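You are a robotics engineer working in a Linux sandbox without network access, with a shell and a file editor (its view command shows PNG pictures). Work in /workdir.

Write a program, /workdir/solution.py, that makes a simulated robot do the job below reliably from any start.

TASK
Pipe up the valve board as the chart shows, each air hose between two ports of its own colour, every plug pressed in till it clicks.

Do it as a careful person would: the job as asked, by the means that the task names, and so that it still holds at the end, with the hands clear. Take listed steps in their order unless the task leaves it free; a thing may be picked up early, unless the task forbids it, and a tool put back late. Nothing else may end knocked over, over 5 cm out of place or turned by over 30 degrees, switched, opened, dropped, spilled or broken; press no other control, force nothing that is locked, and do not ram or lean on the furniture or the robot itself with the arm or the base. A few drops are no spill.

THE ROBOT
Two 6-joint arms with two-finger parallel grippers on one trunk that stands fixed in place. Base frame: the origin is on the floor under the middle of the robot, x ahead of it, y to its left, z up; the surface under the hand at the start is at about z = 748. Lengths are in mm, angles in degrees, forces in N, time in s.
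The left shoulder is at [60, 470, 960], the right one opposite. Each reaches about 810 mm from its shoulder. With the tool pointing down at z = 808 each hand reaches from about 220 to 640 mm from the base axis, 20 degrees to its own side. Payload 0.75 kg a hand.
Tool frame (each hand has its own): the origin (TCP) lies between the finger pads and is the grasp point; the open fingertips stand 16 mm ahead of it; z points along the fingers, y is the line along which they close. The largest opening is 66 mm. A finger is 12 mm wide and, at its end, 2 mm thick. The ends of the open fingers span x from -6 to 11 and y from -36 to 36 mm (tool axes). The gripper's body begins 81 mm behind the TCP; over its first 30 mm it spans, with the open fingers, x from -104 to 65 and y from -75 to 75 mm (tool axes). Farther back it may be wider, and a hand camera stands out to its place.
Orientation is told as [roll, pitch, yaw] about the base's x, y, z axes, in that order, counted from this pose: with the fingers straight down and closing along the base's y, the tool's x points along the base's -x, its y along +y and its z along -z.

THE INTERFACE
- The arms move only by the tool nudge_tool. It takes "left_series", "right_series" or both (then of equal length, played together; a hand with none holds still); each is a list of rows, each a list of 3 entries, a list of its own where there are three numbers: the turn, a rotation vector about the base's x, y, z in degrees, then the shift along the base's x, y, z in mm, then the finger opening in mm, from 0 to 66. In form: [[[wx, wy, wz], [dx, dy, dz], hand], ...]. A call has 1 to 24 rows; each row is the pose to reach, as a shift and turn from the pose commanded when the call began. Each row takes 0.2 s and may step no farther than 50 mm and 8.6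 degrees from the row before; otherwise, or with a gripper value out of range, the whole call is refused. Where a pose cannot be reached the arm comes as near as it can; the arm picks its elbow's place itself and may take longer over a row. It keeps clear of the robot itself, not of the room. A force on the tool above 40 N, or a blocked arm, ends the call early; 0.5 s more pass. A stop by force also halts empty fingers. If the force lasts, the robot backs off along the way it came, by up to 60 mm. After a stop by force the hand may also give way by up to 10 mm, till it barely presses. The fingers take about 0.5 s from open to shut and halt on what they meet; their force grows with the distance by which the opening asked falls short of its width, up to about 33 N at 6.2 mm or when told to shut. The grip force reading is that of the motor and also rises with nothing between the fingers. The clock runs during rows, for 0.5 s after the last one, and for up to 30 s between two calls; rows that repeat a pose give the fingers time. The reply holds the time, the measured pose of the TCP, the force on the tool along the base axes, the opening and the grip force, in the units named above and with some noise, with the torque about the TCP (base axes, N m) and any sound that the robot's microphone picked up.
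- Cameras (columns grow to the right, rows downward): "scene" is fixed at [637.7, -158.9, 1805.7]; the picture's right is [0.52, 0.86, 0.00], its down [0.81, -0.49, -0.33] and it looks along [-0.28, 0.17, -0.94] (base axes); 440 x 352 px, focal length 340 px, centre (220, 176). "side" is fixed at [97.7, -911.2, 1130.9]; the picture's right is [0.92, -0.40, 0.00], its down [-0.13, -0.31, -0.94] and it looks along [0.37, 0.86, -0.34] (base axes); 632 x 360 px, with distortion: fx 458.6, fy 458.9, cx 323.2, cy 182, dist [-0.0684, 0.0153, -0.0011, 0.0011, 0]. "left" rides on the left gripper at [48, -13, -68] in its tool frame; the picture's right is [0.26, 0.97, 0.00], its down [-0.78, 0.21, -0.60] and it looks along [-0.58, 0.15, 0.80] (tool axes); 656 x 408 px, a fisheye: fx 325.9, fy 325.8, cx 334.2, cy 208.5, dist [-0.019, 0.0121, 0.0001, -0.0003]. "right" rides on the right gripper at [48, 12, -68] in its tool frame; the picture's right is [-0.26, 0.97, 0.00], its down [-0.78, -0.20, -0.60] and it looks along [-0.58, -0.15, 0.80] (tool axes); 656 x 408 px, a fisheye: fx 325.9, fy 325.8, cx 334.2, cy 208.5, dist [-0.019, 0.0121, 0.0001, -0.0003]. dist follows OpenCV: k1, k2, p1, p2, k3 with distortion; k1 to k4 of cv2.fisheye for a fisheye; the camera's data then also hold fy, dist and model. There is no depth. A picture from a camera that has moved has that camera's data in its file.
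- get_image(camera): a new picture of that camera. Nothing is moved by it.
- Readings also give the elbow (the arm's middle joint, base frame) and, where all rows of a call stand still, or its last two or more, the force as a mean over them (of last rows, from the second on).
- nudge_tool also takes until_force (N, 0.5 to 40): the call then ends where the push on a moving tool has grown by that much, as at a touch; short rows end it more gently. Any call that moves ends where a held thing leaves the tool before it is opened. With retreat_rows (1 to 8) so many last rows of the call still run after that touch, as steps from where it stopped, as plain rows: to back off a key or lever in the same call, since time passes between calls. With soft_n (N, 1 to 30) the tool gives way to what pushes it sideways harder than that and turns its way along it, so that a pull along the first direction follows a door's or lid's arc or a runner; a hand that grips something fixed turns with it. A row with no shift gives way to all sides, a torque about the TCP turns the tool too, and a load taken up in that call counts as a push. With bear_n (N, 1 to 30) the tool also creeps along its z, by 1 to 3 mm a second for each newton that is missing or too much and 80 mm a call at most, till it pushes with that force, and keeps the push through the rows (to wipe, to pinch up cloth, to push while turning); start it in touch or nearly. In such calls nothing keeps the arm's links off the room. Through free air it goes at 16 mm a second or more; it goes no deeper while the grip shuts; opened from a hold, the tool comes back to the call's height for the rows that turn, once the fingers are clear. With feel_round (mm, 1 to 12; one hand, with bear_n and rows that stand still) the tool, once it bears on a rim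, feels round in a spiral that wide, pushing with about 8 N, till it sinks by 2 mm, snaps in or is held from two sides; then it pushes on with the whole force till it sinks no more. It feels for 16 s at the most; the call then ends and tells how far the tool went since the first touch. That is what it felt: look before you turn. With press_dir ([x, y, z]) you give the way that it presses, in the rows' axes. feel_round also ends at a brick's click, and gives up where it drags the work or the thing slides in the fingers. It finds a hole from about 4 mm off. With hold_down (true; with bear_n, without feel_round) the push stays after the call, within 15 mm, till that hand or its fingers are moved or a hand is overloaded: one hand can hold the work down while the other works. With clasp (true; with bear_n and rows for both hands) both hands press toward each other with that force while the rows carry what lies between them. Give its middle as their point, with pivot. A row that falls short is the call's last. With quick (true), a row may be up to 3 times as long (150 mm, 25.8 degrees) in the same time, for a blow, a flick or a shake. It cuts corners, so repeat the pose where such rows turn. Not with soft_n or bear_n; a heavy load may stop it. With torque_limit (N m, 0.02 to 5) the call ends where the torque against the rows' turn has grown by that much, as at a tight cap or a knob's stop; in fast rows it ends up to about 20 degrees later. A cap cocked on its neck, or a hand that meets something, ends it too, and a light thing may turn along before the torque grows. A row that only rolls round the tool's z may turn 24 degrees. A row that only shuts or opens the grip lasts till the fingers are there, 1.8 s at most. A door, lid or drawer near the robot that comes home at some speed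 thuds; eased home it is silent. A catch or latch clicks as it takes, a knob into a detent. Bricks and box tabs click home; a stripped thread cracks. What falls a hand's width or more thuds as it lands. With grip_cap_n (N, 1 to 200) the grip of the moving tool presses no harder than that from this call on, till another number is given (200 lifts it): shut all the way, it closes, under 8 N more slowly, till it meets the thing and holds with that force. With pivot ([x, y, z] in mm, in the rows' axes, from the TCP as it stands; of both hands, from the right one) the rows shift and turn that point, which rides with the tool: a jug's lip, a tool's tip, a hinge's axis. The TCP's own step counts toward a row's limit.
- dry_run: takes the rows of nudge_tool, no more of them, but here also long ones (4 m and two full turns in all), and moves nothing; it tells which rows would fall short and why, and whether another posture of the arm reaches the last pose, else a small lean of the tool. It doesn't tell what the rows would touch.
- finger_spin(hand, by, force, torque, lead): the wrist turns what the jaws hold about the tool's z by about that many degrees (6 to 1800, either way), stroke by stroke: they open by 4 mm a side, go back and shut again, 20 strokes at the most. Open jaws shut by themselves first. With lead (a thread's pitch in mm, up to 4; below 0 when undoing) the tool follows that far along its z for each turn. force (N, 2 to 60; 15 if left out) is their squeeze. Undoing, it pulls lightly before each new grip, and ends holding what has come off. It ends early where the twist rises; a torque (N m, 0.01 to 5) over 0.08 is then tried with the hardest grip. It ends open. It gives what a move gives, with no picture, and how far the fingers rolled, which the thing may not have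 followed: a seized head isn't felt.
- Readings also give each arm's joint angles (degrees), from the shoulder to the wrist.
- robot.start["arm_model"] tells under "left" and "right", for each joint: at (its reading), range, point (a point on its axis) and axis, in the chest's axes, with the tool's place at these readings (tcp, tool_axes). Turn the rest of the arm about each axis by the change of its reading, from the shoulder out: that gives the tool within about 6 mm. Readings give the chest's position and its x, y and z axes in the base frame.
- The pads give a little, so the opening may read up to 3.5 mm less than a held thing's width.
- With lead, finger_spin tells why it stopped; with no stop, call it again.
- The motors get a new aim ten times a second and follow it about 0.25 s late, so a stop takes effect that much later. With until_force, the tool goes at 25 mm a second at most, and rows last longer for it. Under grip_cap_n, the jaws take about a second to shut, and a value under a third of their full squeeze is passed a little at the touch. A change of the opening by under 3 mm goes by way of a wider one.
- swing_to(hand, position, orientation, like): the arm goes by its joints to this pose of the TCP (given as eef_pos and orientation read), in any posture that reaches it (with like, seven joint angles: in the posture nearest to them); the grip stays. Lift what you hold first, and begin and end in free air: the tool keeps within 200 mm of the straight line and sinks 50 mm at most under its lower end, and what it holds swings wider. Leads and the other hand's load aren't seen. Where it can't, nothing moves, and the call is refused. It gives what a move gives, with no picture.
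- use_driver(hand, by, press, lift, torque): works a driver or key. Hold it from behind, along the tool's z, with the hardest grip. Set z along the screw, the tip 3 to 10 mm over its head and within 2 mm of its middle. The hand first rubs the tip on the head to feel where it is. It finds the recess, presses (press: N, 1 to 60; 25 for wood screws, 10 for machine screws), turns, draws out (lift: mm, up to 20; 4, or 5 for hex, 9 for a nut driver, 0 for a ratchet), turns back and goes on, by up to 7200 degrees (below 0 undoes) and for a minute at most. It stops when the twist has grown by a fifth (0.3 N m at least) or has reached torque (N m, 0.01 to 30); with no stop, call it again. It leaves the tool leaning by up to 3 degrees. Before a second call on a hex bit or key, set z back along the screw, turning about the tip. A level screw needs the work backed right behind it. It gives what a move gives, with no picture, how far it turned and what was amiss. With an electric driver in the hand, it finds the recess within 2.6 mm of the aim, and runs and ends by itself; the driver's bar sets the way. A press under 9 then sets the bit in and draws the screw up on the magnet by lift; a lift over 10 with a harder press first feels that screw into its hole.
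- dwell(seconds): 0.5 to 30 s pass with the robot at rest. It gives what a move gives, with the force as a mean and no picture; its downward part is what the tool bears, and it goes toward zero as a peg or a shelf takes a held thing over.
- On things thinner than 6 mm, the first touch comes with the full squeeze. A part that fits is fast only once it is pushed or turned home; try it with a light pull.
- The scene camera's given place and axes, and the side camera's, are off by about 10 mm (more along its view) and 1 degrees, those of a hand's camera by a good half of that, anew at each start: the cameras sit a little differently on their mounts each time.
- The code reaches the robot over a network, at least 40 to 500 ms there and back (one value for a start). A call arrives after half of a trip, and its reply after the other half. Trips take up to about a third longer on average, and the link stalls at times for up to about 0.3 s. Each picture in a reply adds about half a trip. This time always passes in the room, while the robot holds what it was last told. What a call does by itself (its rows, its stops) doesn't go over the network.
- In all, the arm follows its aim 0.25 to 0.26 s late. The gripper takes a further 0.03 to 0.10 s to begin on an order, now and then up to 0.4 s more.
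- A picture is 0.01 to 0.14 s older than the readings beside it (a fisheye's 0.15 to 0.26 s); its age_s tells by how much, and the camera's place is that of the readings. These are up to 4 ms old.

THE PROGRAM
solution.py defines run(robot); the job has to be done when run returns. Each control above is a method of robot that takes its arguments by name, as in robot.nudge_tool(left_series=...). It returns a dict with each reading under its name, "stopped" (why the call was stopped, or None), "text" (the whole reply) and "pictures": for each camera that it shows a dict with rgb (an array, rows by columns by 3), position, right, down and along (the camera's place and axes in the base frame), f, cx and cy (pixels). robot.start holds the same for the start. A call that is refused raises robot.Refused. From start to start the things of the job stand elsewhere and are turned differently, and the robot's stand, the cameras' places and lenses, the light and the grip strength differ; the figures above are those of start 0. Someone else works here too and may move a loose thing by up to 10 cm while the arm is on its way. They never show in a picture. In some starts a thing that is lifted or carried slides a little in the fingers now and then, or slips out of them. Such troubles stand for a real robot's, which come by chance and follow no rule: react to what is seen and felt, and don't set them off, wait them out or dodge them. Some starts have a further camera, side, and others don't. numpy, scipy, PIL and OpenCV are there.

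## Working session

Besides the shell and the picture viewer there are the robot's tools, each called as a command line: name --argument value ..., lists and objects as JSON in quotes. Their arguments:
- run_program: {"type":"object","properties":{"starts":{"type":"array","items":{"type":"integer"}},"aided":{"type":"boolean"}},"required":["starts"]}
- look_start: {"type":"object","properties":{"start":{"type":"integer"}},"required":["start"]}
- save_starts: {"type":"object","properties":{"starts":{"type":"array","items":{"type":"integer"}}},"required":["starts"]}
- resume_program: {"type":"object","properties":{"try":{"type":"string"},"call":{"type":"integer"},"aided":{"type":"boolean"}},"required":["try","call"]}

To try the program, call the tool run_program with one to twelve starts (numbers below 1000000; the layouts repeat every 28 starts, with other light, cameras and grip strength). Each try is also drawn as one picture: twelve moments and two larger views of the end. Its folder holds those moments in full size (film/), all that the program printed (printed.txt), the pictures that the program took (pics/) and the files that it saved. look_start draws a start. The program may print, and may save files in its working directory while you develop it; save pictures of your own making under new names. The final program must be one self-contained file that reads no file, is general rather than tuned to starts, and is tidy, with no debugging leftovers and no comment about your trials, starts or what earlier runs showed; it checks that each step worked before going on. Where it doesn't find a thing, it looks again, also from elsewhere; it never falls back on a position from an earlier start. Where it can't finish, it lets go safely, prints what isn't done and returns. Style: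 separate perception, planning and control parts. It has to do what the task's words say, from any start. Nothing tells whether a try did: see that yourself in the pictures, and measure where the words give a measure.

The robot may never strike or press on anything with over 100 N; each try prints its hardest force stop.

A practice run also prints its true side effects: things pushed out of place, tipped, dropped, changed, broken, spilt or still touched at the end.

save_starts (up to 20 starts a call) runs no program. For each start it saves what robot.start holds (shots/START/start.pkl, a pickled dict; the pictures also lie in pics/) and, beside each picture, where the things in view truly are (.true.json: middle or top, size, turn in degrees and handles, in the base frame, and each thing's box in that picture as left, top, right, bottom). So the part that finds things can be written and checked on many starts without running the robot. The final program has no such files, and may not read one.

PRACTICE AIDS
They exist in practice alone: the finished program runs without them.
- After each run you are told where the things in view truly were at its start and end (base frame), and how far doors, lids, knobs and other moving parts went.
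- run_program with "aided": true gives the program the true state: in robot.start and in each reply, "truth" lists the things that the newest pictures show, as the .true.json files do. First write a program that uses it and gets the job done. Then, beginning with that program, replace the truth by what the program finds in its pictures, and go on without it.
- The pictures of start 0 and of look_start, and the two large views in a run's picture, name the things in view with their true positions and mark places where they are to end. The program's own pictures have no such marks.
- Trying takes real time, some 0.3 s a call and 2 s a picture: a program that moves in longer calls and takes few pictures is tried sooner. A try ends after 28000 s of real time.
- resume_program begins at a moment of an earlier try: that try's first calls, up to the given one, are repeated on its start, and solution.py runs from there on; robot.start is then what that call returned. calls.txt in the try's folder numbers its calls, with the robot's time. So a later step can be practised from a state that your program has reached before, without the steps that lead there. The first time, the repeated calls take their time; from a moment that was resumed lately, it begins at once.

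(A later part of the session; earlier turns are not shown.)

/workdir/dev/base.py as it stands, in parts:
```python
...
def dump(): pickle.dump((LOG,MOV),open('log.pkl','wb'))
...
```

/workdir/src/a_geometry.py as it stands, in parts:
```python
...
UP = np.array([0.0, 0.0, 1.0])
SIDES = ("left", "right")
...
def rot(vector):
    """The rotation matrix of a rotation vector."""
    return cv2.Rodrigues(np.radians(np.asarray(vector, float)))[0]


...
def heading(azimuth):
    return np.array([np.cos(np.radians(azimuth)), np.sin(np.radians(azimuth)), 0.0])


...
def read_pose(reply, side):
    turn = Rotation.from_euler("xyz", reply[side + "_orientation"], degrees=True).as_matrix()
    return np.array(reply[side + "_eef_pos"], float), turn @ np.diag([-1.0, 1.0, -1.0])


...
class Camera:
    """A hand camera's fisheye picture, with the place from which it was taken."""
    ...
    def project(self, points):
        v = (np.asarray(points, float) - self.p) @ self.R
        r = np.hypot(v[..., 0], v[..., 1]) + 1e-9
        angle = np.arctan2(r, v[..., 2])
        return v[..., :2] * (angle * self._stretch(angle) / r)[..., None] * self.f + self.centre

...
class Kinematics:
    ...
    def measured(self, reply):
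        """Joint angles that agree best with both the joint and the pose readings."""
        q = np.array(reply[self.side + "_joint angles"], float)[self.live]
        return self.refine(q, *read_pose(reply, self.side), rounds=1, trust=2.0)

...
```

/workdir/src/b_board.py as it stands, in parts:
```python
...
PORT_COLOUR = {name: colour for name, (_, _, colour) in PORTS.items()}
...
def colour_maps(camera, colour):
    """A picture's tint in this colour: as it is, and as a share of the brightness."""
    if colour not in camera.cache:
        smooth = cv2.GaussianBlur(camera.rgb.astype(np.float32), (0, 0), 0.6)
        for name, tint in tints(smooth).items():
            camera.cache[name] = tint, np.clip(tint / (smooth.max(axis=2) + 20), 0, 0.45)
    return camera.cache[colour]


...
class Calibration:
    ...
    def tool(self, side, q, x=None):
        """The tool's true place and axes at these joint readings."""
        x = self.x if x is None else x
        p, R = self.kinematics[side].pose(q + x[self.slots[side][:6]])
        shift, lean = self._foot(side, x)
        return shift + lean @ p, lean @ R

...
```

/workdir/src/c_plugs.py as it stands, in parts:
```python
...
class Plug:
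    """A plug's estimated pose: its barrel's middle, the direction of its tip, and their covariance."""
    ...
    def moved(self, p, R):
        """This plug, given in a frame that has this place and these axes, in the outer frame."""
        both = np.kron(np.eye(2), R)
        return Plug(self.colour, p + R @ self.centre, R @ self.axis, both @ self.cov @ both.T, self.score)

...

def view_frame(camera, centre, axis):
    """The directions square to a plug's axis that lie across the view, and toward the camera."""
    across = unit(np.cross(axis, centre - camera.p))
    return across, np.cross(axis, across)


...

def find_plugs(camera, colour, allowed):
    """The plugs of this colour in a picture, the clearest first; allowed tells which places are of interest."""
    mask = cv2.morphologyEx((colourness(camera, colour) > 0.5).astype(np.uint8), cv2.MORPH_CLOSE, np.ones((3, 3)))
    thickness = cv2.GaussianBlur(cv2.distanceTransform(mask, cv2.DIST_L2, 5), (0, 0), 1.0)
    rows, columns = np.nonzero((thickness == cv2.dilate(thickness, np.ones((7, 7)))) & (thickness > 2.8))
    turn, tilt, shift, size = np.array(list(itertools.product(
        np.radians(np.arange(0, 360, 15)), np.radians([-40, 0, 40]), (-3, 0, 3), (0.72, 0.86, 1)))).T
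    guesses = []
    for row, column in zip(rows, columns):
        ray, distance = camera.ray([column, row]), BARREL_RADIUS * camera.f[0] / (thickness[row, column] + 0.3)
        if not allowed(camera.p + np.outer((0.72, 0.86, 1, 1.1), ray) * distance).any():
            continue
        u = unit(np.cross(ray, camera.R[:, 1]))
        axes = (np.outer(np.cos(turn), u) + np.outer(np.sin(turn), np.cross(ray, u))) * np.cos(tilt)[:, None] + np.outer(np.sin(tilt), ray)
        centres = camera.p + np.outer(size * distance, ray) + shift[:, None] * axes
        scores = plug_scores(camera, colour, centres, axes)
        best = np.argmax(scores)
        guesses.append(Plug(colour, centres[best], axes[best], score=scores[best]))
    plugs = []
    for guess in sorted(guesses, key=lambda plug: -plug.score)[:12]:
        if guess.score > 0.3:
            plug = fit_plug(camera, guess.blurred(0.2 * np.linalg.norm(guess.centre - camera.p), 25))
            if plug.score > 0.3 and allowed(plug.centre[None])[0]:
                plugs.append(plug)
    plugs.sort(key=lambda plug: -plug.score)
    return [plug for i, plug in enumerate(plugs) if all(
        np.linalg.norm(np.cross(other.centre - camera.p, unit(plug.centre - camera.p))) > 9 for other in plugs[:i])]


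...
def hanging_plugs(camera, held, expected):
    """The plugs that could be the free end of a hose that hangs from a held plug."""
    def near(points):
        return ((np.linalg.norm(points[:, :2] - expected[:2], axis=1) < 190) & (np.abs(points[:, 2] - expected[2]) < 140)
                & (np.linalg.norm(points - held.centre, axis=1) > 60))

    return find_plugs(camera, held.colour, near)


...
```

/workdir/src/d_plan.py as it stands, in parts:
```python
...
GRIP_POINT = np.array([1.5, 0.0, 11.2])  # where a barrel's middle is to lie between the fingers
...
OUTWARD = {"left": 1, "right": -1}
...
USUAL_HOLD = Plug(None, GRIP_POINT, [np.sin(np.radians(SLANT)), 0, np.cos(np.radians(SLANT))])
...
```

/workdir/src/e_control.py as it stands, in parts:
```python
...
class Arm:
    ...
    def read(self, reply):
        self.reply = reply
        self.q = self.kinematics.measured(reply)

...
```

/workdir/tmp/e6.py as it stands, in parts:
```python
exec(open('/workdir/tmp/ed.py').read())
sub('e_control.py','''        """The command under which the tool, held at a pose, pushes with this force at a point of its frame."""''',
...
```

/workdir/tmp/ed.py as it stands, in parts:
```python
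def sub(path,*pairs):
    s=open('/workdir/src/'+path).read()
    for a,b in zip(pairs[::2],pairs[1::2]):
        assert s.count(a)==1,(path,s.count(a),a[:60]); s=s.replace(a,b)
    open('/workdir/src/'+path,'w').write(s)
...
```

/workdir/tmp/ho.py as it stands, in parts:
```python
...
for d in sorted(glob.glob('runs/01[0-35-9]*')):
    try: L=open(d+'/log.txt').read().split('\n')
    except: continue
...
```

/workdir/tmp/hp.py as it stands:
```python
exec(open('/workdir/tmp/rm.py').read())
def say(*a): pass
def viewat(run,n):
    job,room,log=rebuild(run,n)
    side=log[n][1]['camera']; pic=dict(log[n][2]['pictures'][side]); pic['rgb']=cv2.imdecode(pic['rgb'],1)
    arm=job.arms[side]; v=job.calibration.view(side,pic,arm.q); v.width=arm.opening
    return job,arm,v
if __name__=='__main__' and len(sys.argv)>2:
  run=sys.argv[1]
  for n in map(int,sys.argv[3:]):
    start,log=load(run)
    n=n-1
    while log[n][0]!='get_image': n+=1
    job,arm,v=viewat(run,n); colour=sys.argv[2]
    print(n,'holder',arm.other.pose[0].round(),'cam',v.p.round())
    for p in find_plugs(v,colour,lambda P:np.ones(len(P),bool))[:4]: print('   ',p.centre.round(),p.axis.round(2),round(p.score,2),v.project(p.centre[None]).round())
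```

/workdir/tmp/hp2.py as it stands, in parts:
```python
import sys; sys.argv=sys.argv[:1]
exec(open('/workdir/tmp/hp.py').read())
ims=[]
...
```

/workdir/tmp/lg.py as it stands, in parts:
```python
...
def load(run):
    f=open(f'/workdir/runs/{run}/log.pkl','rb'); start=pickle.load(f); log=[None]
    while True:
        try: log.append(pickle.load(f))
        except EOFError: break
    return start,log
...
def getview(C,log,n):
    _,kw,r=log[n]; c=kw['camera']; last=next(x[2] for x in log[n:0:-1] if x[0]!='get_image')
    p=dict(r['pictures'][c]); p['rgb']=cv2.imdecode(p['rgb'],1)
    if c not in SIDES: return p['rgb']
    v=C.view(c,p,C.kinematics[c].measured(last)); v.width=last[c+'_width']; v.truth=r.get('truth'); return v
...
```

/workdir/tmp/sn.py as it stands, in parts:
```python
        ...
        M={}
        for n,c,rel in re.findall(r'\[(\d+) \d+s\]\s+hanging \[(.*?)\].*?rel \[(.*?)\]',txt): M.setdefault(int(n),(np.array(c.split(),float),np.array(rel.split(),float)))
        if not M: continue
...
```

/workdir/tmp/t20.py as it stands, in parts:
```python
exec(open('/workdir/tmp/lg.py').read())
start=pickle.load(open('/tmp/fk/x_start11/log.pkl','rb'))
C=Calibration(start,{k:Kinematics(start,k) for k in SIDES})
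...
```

View /workdir/tmp/o.png

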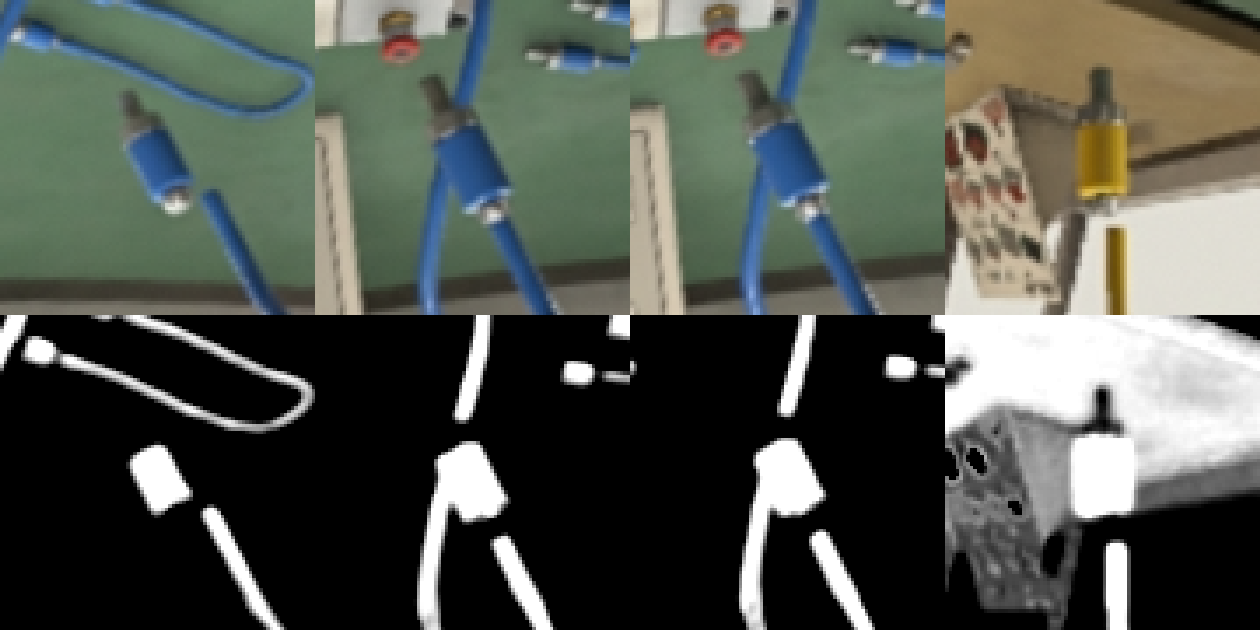

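```bash
cd /workdir && cat > tmp/hb.py <<'E'
import sys; sys.argv=sys.argv[:1]
exec(open('/workdir/tmp/hp.py').read())
# collect the views that find_hanging took: holder high, watcher looking at it from ~260
out=[]
for d in sorted(glob.glob('/workdir/runs/01[23]_*')):
    run=os.path.basename(d)
    if not os.path.exists(d+'/log.pkl'): continue
    start,log=load(run); T=open(d+'/log.txt').read()
    ok={int(m) for m in re.findall(r'\[(\d+) \d+s\]\s+hanging',T)}; sights={int(m) for m in re.findall(r'\[(\d+) \d+s\]\s+(?:sight|hold|snared)',T)}
    links=[(int(m[0]),m[1]) for m in re.findall(r"\[(\d+) \d+s\] LINK \('(\w+)'",T)]
    if not links: continue
    for n in range(links[0][0],len(log)):
        if log[n][0]!='get_image' or log[n][1]['camera'] not in SIDES or n in sights: continue
        side=log[n][1]['camera']; o='left' if side=='right' else 'right'
        last=next(x[2] for x in log[n:0:-1] if x[0]!='get_image')
        if not (8<last[o+'_width']<16 and last[o+'_eef_pos'][2]>1180 and abs(last[o+'_eef_pos'][1])<170 and last[side+'_width']>60): continue
        C=cal(run,start,n); v=getview(C,log,n); v.truth=None; v.cache={}
        p,R=C.tool(o,C.kinematics[o].measured(last)); colour=PORT_COLOUR[[l for k,l in links if k<=n][-1]]
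        held=Plug(colour,GRIP_POINT,USUAL_HOLD.axis).moved(p,R)
        out.append((run,n,n in ok,v.__dict__,held.__dict__,np.array([340,OUTWARD[o]*130,1215.])+92*heading(-OUTWARD[o]*45)-180*UP))
pickle.dump(out,open('/tmp/hang.pkl','wb'))
print(len(out),sum(o[2] for o in out)); print([(o[0][2:].replace('_start','_'),o[1],o[4]['colour'][0]) for o in out if not o[2]])
E
python3 tmp/hb.py; sed -n '/^class Camera/,/^def /p' src/a_geometry.py
```

```text
242 171
[('2_0', 191, 'y'), ('2_0', 346, 'y'), ('2_0', 511, 'b'), ('2_19', 394, 'b'), ('2_19', 468, 'b'), ('2_19', 495, 'b'), ('2_5', 293, 'y'), ('2_8', 303, 'y'), ('2_8', 376, 'y'), ('3_1', 428, 'y'), ('3_1', 453, 'y'), ('3_1', 475, 'y'), ('3_1', 554, 'y'), ('3_11', 73, 'y'), ('3_11', 301, 'b'), ('3_11', 303, 'b'), ('3_11', 305, 'b'), ('3_11', 318, 'b'), ('3_11', 369, 'b'), ('3_11', 371, 'b'), ('3_11', 373, 'b'), ('3_11', 386, 'b'), ('3_11', 388, 'b'), ('3_11', 390, 'b'), ('3_11', 399, 'b'), ('3_11', 401, 'b'), ('3_11', 403, 'b'), ('3_11', 416, 'b'), ('3_11', 495, 'y'), ('3_11', 497, 'y'), ('3_11', 499, 'y'), ('3_11', 512, 'y'), ('3_11', 534, 'y'), ('3_11', 560, 'y'), ('3_11', 562, 'y'), ('3_11', 564, 'y'), ('3_11', 606, 'y'), ('3_11', 632, 'y'), ('3_11', 634, 'y'), ('3_11', 636, 'y'), ('3_11', 645, 'y'), ('3_11', 670, 'y'), ('3_11', 672, 'y'), ('3_11', 674, 'y'), ('3_11', 715, 'y'), ('3_13', 156, 'y'), ('3_13', 370, 'y'), ('3_13', 489, 'y'), ('3_14', 73, 'b'), ('3_14', 478, 'y'), ('3_15', 342, 'y'), ('3_15', 426, 'y'), ('3_19', 78, 'y'), ('3_19', 323, 'b'), ('3_19', 469, 'y'), ('3_25', 477, 'b'), ('3_25', 482, 'b'), ('3_25', 549, 'b'), ('3_3', 221, 'b'), ('3_3', 298, 'y'), ('3_3', 375, 'y'), ('3_3', 457, 'b'), ('3_7', 73, 'b'), ('3_7', 331, 'y'), ('3_7', 410, 'y'), ('3_7', 435, 'y'), ('3_9', 74, 'b'), ('3_9', 426, 'y'), ('3_9',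 502, 'b'), ('3_9', 504, 'b'), ('3_9', 506, 'b')]
class Camera:
    """A hand camera's fisheye picture, with the place from which it was taken."""

    def __init__(self, picture):
        self.rgb = picture["rgb"]
        self.p = np.array(picture["position"], float)
        u, _, vt = np.linalg.svd(np.array([picture["right"], picture["down"], picture["along"]], float).T)
        self.R = u @ vt
        self.f = np.array([picture["f"], picture["fy"]], float)
        self.centre = np.array([picture["cx"], picture["cy"]], float)
        self.dist = np.array(picture["dist"][:4], float)
        self.cache = {}

    def placed(self, p, R):
        other = Camera.__new__(Camera)
        other.__dict__.update(self.__dict__, p=p, R=R)
        return other

    def _stretch(self, angle):
        k, a = self.dist, angle * angle
        return 1 + a * (k[0] + a * (k[1] + a * (k[2] + a * k[3])))

    def project(self, points):
        v = (np.asarray(points, float) - self.p) @ self.R
        r = np.hypot(v[..., 0], v[..., 1]) + 1e-9
        angle = np.arctan2(r, v[..., 2])
        return v[..., :2] * (angle * self._stretch(angle) / r)[..., None] * self.f + self.centre

    def ray(self, pixels):
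        m = (np.asarray(pixels, float) - self.centre) / self.f
        r = np.linalg.norm(m, axis=-1) + 1e-12
        angle = r
        for _ in range(5):
            angle = r / self._stretch(angle)
        return np.concatenate([m * (np.sin(angle) / r)[..., None], np.cos(angle)[..., None]], -1) @ self.R.T

    def at_height(self, pixels, z):
        ray = self.ray(pixels)
        return self.p + ray * ((z - self.p[2]) / ray[..., 2])[..., None]

    def shows(self, pixels, margin=4):
        rows, columns = self.rgb.shape[:2]
        u, v = pixels[..., 0], pixels[..., 1]
        in_lens = np.linalg.norm((pixels - self.centre) / self.f, axis=-1) < 1.02
        return (u > margin) & (u < columns - margin) & (v > margin) & (v < rows - margin) & in_lens

    def sample(self, image, points):
        """The image's values where the points (rows by columns by 3) appear."""
        pixels = self.project(points).astype(np.float32)
        return cv2.remap(image, pixels[..., 0], pixels[..., 1], cv2.INTER_LINEAR)


class Kinematics:
    """A six-joint arm with a spherical wrist, from the model that the robot gives."""

    def __init__(self, start, side):
        model = start["arm_model"][side]
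        self.side = side
        self.live = [i for i, (low, high) in enumerate(model["range"]) if high > low]
        self.limits = np.array(model["range"], float)[self.live]
        chest = np.array(start["chest position"], float)
        u, _, vt = np.linalg.svd(np.array(model["tool_axes"], float).T)
        self.tcp, self.axes = np.array(model["tcp"]) + chest, u @ vt
        self.pivots = np.array(model["point"], float)[self.live] + chest
        self.hinges = unit(np.array(model["axis"], float)[self.live])
        self.tcp, self.axes, self.pivots, self.hinges = self.chain(-np.array(model["at"])[self.live])

    def chain(self, q):
        """The tool's place and axes, and each joint's point and axis."""
        R, t, pivots, hinges = np.eye(3), np.zeros(3), [], []
        for pivot, hinge, angle in zip(self.pivots, self.hinges, q):
            pivots.append(R @ pivot + t)
            hinges.append(R @ hinge)
            turn = rot(hinge * angle)
            t, R = t + R @ (pivot - turn @ pivot), R @ turn
        return R @ self.tcp + t, R @ self.axes, np.array(pivots), np.array(hinges)

    def pose(self, q):
        return self.chain(q)[:2]

    def jacobian(self, q):
        p, _, pivots, hinges = self.chain(q)
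        return np.vstack([np.radians(np.cross(hinges, p - pivots)).T, hinges.T])

    def refine(self, q, p, R, rounds=3, trust=0.02):
        """The joint angles near q that give this pose; trust weighs q against the pose."""
        weight = np.array([1, 1, 1, 3, 3, 3.0])
        first = q = np.array(q, float)
        for _ in range(rounds):
            p1, R1 = self.pose(q)
            error = np.r_[p - p1, rotvec(R @ R1.T)] * weight
            J = self.jacobian(q) * weight[:, None]
            q = q + np.linalg.solve(J.T @ J + trust ** 2 * np.eye(6), J.T @ error + trust ** 2 * (first - q))
        return q

    def measured(self, reply):
        """Joint angles that agree best with both the joint and the pose readings."""
        q = np.array(reply[self.side + "_joint angles"], float)[self.live]
        return self.refine(q, *read_pose(reply, self.side), rounds=1, trust=2.0)

    def solutions(self, p, R, margin=4.0):
        """All elbow-up joint angles that give this pose and keep a margin to the joints' limits."""
        base, shoulder, elbow, _, wrist, _ = self.pivots
        turn = R @ self.axes.T
        target = p + turn @ (wrist - self.tcp)
        ahead = np.cross(self.hinges[1], UP)
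        q1 = wrap(azimuth_of(target - base) - azimuth_of(ahead)) * np.sign(self.hinges[0][2])
        upper, fore = [complex(v @ ahead, v[2]) for v in (elbow - shoulder, wrist - elbow)]
        reach = complex(np.hypot(*(target - base)[:2]), target[2] - shoulder[2])
        cosine = (abs(reach) ** 2 - abs(upper) ** 2 - abs(fore) ** 2) / (2 * abs(upper) * abs(fore))
        if abs(cosine) > 1:
            return []
        q3 = np.angle(fore / upper) + np.arccos(cosine)
        q2 = np.angle((upper + fore * np.exp(-1j * q3)) / reach)
        arm = np.r_[q1, np.degrees([q2, q3])]
        for hinge, angle in zip(self.hinges, arm):
            turn = rot(hinge * angle).T @ turn
        roll, pitch = self.hinges[3], self.hinges[4]
        frame = np.column_stack([roll, pitch, np.cross(roll, pitch)])
        m = frame.T @ turn @ frame
        a, b, c = np.degrees([np.arctan2(m[1, 0], -m[2, 0]), np.arccos(np.clip(m[0, 0], -1, 1)),
                              np.arctan2(m[0, 1], m[0, 2])])
        sense = np.sign(roll @ self.hinges[5])
        found = [np.r_[arm, wrap(a + half), pitched, wrap(sense * (c + half))] for half, pitched in ((0, b), (180, -b))]
        return [q for q in found if self.allows(q, margin)]

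    def allows(self, q, margin=0.0):
        return bool(np.all(q > self.limits[:, 0] + margin) and np.all(q < self.limits[:, 1] - margin))
```

```bash
cd /workdir && cat > tmp/hc.py <<'E'
import pickle,cv2,numpy as np
out=pickle.load(open('/tmp/hang.pkl','rb'))
bad=[o for o in out if not o[2] and not (o[0]=='013_start11' and o[1] in(301,303,305,369,386,388,399,401,495,560,562,564,632,634,636,670,672,674,645,715,606))]
ims=[]
for run,n,ok,v,h,e in bad[:48]:
    im=v['rgb'][0:215,215:435,::-1].copy(); cv2.putText(im,'%s %d'%(run[2:].replace('_start','_'),n),(2,210),0,0.5,(0,0,255),1); ims.append(cv2.resize(im,(190,186)))
while len(ims)%8: ims.append(ims[0]*0)
cv2.imwrite('tmp/o.png',np.vstack([np.hstack(ims[i:i+8]) for i in range(0,len(ims),8)]))
E
python3 tmp/hc.py
```

```text
(no output)
```

View /workdir/tmp/o.png

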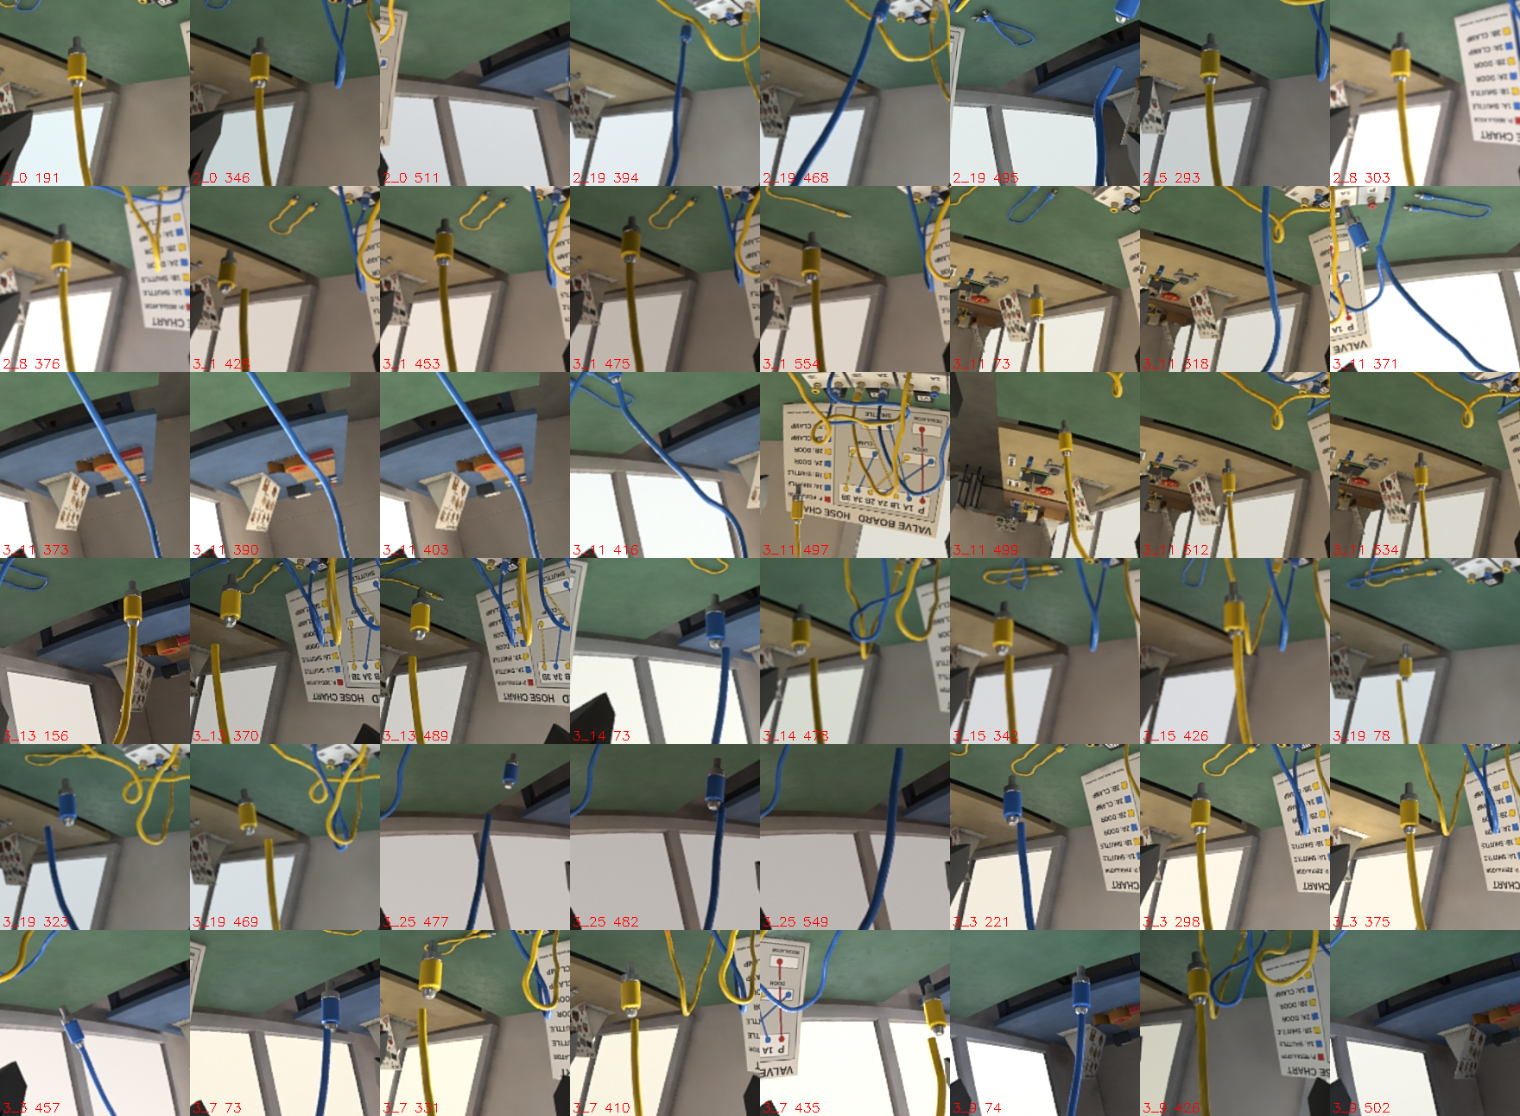

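```bash
cd /workdir && cp -r src old/src_014 && cat > tmp/e1.py <<'E'
exec(open('/workdir/tmp/ed.py').read())
import glob
sub('a_geometry.py','''        self.cache = {}

    def placed(self, p, R):
        other = Camera.__new__(Camera)
        other.__dict__.update(self.__dict__, p=p, R=R)
        return other
''','''        self.cache, self.pale = {}, 0.0  # colours that are only so strong count as none

    def changed(self, **changes):
        other = Camera.__new__(Camera)
        other.__dict__.update(self.__dict__, **changes)
        return other
''')
E
cat tmp/ed.py; grep -n "\.placed(" src/*.py tmp/*.py | head -20; grep -n "colour_maps" src/*.py
```

```text
def sub(path,*pairs):
    s=open('/workdir/src/'+path).read()
    for a,b in zip(pairs[::2],pairs[1::2]):
        assert s.count(a)==1,(path,s.count(a),a[:60]); s=s.replace(a,b)
    open('/workdir/src/'+path,'w').write(s)
def put(path,name,new):
    """replace top-level def/class 'name' (or method 'Class.name') by new text"""
    import re
    s=open('/workdir/src/'+path).read()
    if '.' in name:
        c,m=name.split('.'); i0=s.index('class '+c); r=re.compile(r'^    def '+m+r'\(.*?(?=^    def |^    @|^\n\n\S|\Z)',re.S|re.M).search(s,i0)
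        tail='\n' if s[r.end():].startswith('    ') else ''
        s=s[:r.start()]+new.strip('\n')+'\n'+tail+s[r.end():] if new else s[:r.start()]+s[r.end():]
    else:
        r=re.compile(r'^(def|class) '+name+r'\b.*?(?=^\n\n\S|\Z)',re.S|re.M).search(s)
        s=s[:r.start()]+new.strip('\n')+'\n'+s[r.end():] if new else s[:r.start()]+s[r.end()+2:]
    open('/workdir/src/'+path,'w').write(s)
src/b_board.py:244:        camera = camera.placed(p + R @ seat_p + jitter[:3], rot(jitter[3:]) @ R @ seat_R)
src/b_board.py:32:def colour_maps(camera, colour):
src/b_board.py:145:    patch = cv2.warpAffine(colour_maps(camera, colour)[1], shift, (2 * (half + reach) + 1,) * 2)
src/b_board.py:159:        off, fall = falling_edges(colour_maps(camera, colour)[0], pixel + offsets, normals, reach)
src/c_plugs.py:67:        camera.cache[colour, "sure"] = np.clip((colour_maps(camera, colour)[1] - 0.13) / 0.22, 0, 1)
src/c_plugs.py:133:    share, tint, grey = colour_maps(camera, prior.colour)[1], blend(camera, prior.colour), blend(camera, "grey")
src/c_plugs.py:276:    shares = {colour: camera.sample(colour_maps(camera, colour)[1], points) for colour in COLOURS}
src/c_plugs.py:379:        tint = camera.sample(colour_maps(camera, PORT_COLOUR[a])[1], calibration.from_board(on_chart(pose, spots)))
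```

```bash
cd /workdir && cat >> tmp/e1.py <<'E'
sub('b_board.py','camera = camera.placed(p + R @ seat_p + jitter[:3], rot(jitter[3:]) @ R @ seat_R)','camera = camera.changed(p=p + R @ seat_p + jitter[:3], R=rot(jitter[3:]) @ R @ seat_R)',
 'np.clip(tint / (smooth.max(axis=2) + 20), 0, 0.45)','np.clip(tint / (smooth.max(axis=2) + 20) - camera.pale, 0, 0.45)')
sub('c_plugs.py','def find_plugs(camera, colour, allowed):','def find_plugs(camera, colour, allowed, least=0.3):',
 'if guess.score > 0.3:','if guess.score > least:','if plug.score > 0.3 and allowed','if plug.score > least and allowed',
 '''    return find_plugs(camera, held.colour, near)
''','''    plugs = [plug for view in gradings(camera) for plug in find_plugs(view, held.colour, near, 0.18)]
    return sorted((plug for plug in plugs if plug.axis[2] < -0.6 or plug.score > 0.3), key=lambda plug: -plug.score)
''','''def view_frame(''','''def gradings(camera):
    """A picture, and the same with only its stronger colours: a plug in the air may be seen against furniture of its hue."""
    return [camera] + [camera.changed(pale=pale, cache={}) for pale in (0.12, 0.24)]


def view_frame(''')
E
python3 tmp/e1.py; cat > tmp/hd.py <<'E'
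import sys,time; sys.argv=sys.argv[:1]
exec(open('/workdir/tmp/hp.py').read())
out=pickle.load(open('/tmp/hang.pkl','rb')); t=time.time(); res=[]
for run,n,ok,v,h,e in out:
    cam=Camera.__new__(Camera); cam.__dict__.update(v,pale=0.0); held=Plug(h['colour'],h['centre'],h['axis'])
    ps=hanging_plugs(cam,held,e); res.append((run,n,ok,[(p.centre,p.score,cam.project(p.centre)) for p in ps]))
    far=[p for p in ps if np.linalg.norm(cam.project(p.centre)-cam.project(ps[0].centre))>12]
    if not ok or far: print(run[2:].replace('_start','_'),n,int(ok),*[(p.centre.round().astype(int).tolist(),round(float(p.score),2)) for p in ps[:1]+far[:1]],end=' | ')
print(time.time()-t,sum(bool(r[3]) for r in res)); pickle.dump(res,open('/tmp/hres.pkl','wb'))
E
OMP_NUM_THREADS=1 python3 tmp/hd.py | sed 's/, /,/g'
```

```text
2_0 191 0 ([371,-37,1034],0.6) | 2_0 346 0 ([362,-32,1042],0.66) | 2_0 511 0 | 2_19 394 0 ([447,-104,940],0.21) | 2_19 468 0 ([417,-54,948],0.25) | 2_19 495 0 ([308,7,1013],0.35) | 2_5 293 0 ([365,-36,1038],0.6) ([477,-240,997],0.23) | 2_8 303 0 ([363,-27,1041],0.58) | 2_8 376 0 ([361,-36,1042],0.53) | 3_1 428 0 ([362,-75,1045],0.29) | 3_1 453 0 ([360,-33,1037],0.67) | 3_1 475 0 ([362,-33,1035],0.62) | 3_1 554 0 ([366,-56,1035],0.35) | 3_11 73 0 ([437,-126,1047],0.4) | 3_11 301 0 ([431,83,1012],0.3) ([522,-189,958],0.22) | 3_11 303 0 | 3_11 305 0 | 3_11 318 0 | 3_11 369 0 ([490,77,940],0.21) | 3_11 371 0 ([398,-14,944],0.25) | 3_11 373 0 | 3_11 386 0 | 3_11 388 0 ([432,22,931],0.41) | 3_11 390 0 | 3_11 399 0 | 3_11 401 0 ([434,20,931],0.46) | 3_11 403 0 | 3_11 416 0 | 3_11 495 0 | 3_11 497 0 ([443,-123,1040],0.69) | 3_11 499 0 ([436,-116,1039],0.58) | 3_11 512 0 ([434,-118,1041],0.8) | 3_11 534 0 ([434,-114,1036],0.84) | 3_11 560 0 ([433,-113,1037],0.86) | 3_11 562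 0 ([438,-122,1037],0.7) | 3_11 564 0 ([434,-109,1041],0.57) | 3_11 606 0 ([432,-116,1041],0.27) | 3_11 632 0 ([436,-97,1029],0.76) | 3_11 634 0 ([433,-98,1030],0.78) | 3_11 636 0 ([436,-95,1032],0.63) | 3_11 645 0 ([435,-95,1029],0.74) | 3_11 670 0 ([435,-98,1028],0.79) | 3_11 672 0 ([434,-98,1030],0.77) | 3_11 674 0 ([434,-93,1032],0.66) | 3_11 715 0 ([361,-2,1037],0.34) | 3_13 73 1 ([363,34,1045],0.64) ([397,238,1017],0.18) | 3_13 156 0 ([375,23,1022],0.57) | 3_13 370 0 ([345,-24,1028],0.27) | 3_13 414 1 ([362,-33,1023],0.61) ([466,-236,962],0.23) | 3_13 437 1 ([363,-33,1022],0.59) ([468,-241,958],0.24) | 3_13 489 0 ([350,-33,1035],0.26) | 3_14 73 0 ([367,29,1040],0.26) | 3_14 323 1 ([297,3,1049],0.36) ([372,198,973],0.23) | 3_14 478 0 ([352,-52,1040],0.32) | 3_15 342 0 ([353,-37,1041],0.29) ([460,-230,1011],0.26) | 3_15 426 0 ([359,8,1039],0.4) | 3_19 78 0 ([432,-121,1041],0.28) | 3_19 323 0 ([371,-48,1026],0.3) | 3_19 469 0 ([371,-54,1034],0.3) | 3_25 477 0 ([387,91,978],0.19) | 3_25 482 0 ([339,44,1033],0.3) | 3_25 549 0 | 3_3 221 0 ([361,-38,1031],0.29) | 3_3 298 0 ([362,-40,1036],0.62) | 3_3 375 0 ([374,-35,1033],0.73) | 3_3 457 0 ([455,47,1031],0.53) | 3_3 478 1 ([431,-9,956],0.77) ([564,-148,928],0.19) | 3_7 73 0 ([364,33,1042],0.25) | 3_7 241 1 ([370,27,1003],0.4) ([490,-183,922],0.18) | 3_7 331 0 ([339,-8,1037],0.32) | 3_7 410 0 ([359,-31,1042],0.49) | 3_7 435 0 ([335,55,1057],0.31) ([482,238,1038],0.21) | 3_7 437 1 ([331,42,1056],0.84) ([565,151,1087],0.24) | 3_9 74 0 ([383,39,1029],0.58) | 3_9 307 1 ([354,-12,1043],0.69) ([450,-203,1009],0.22) | 3_9 426 0 ([510,-218,975],0.22) | 3_9 502 0 | 3_9 504 0 | 3_9 506 0 | 240.8273470401764 227
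```

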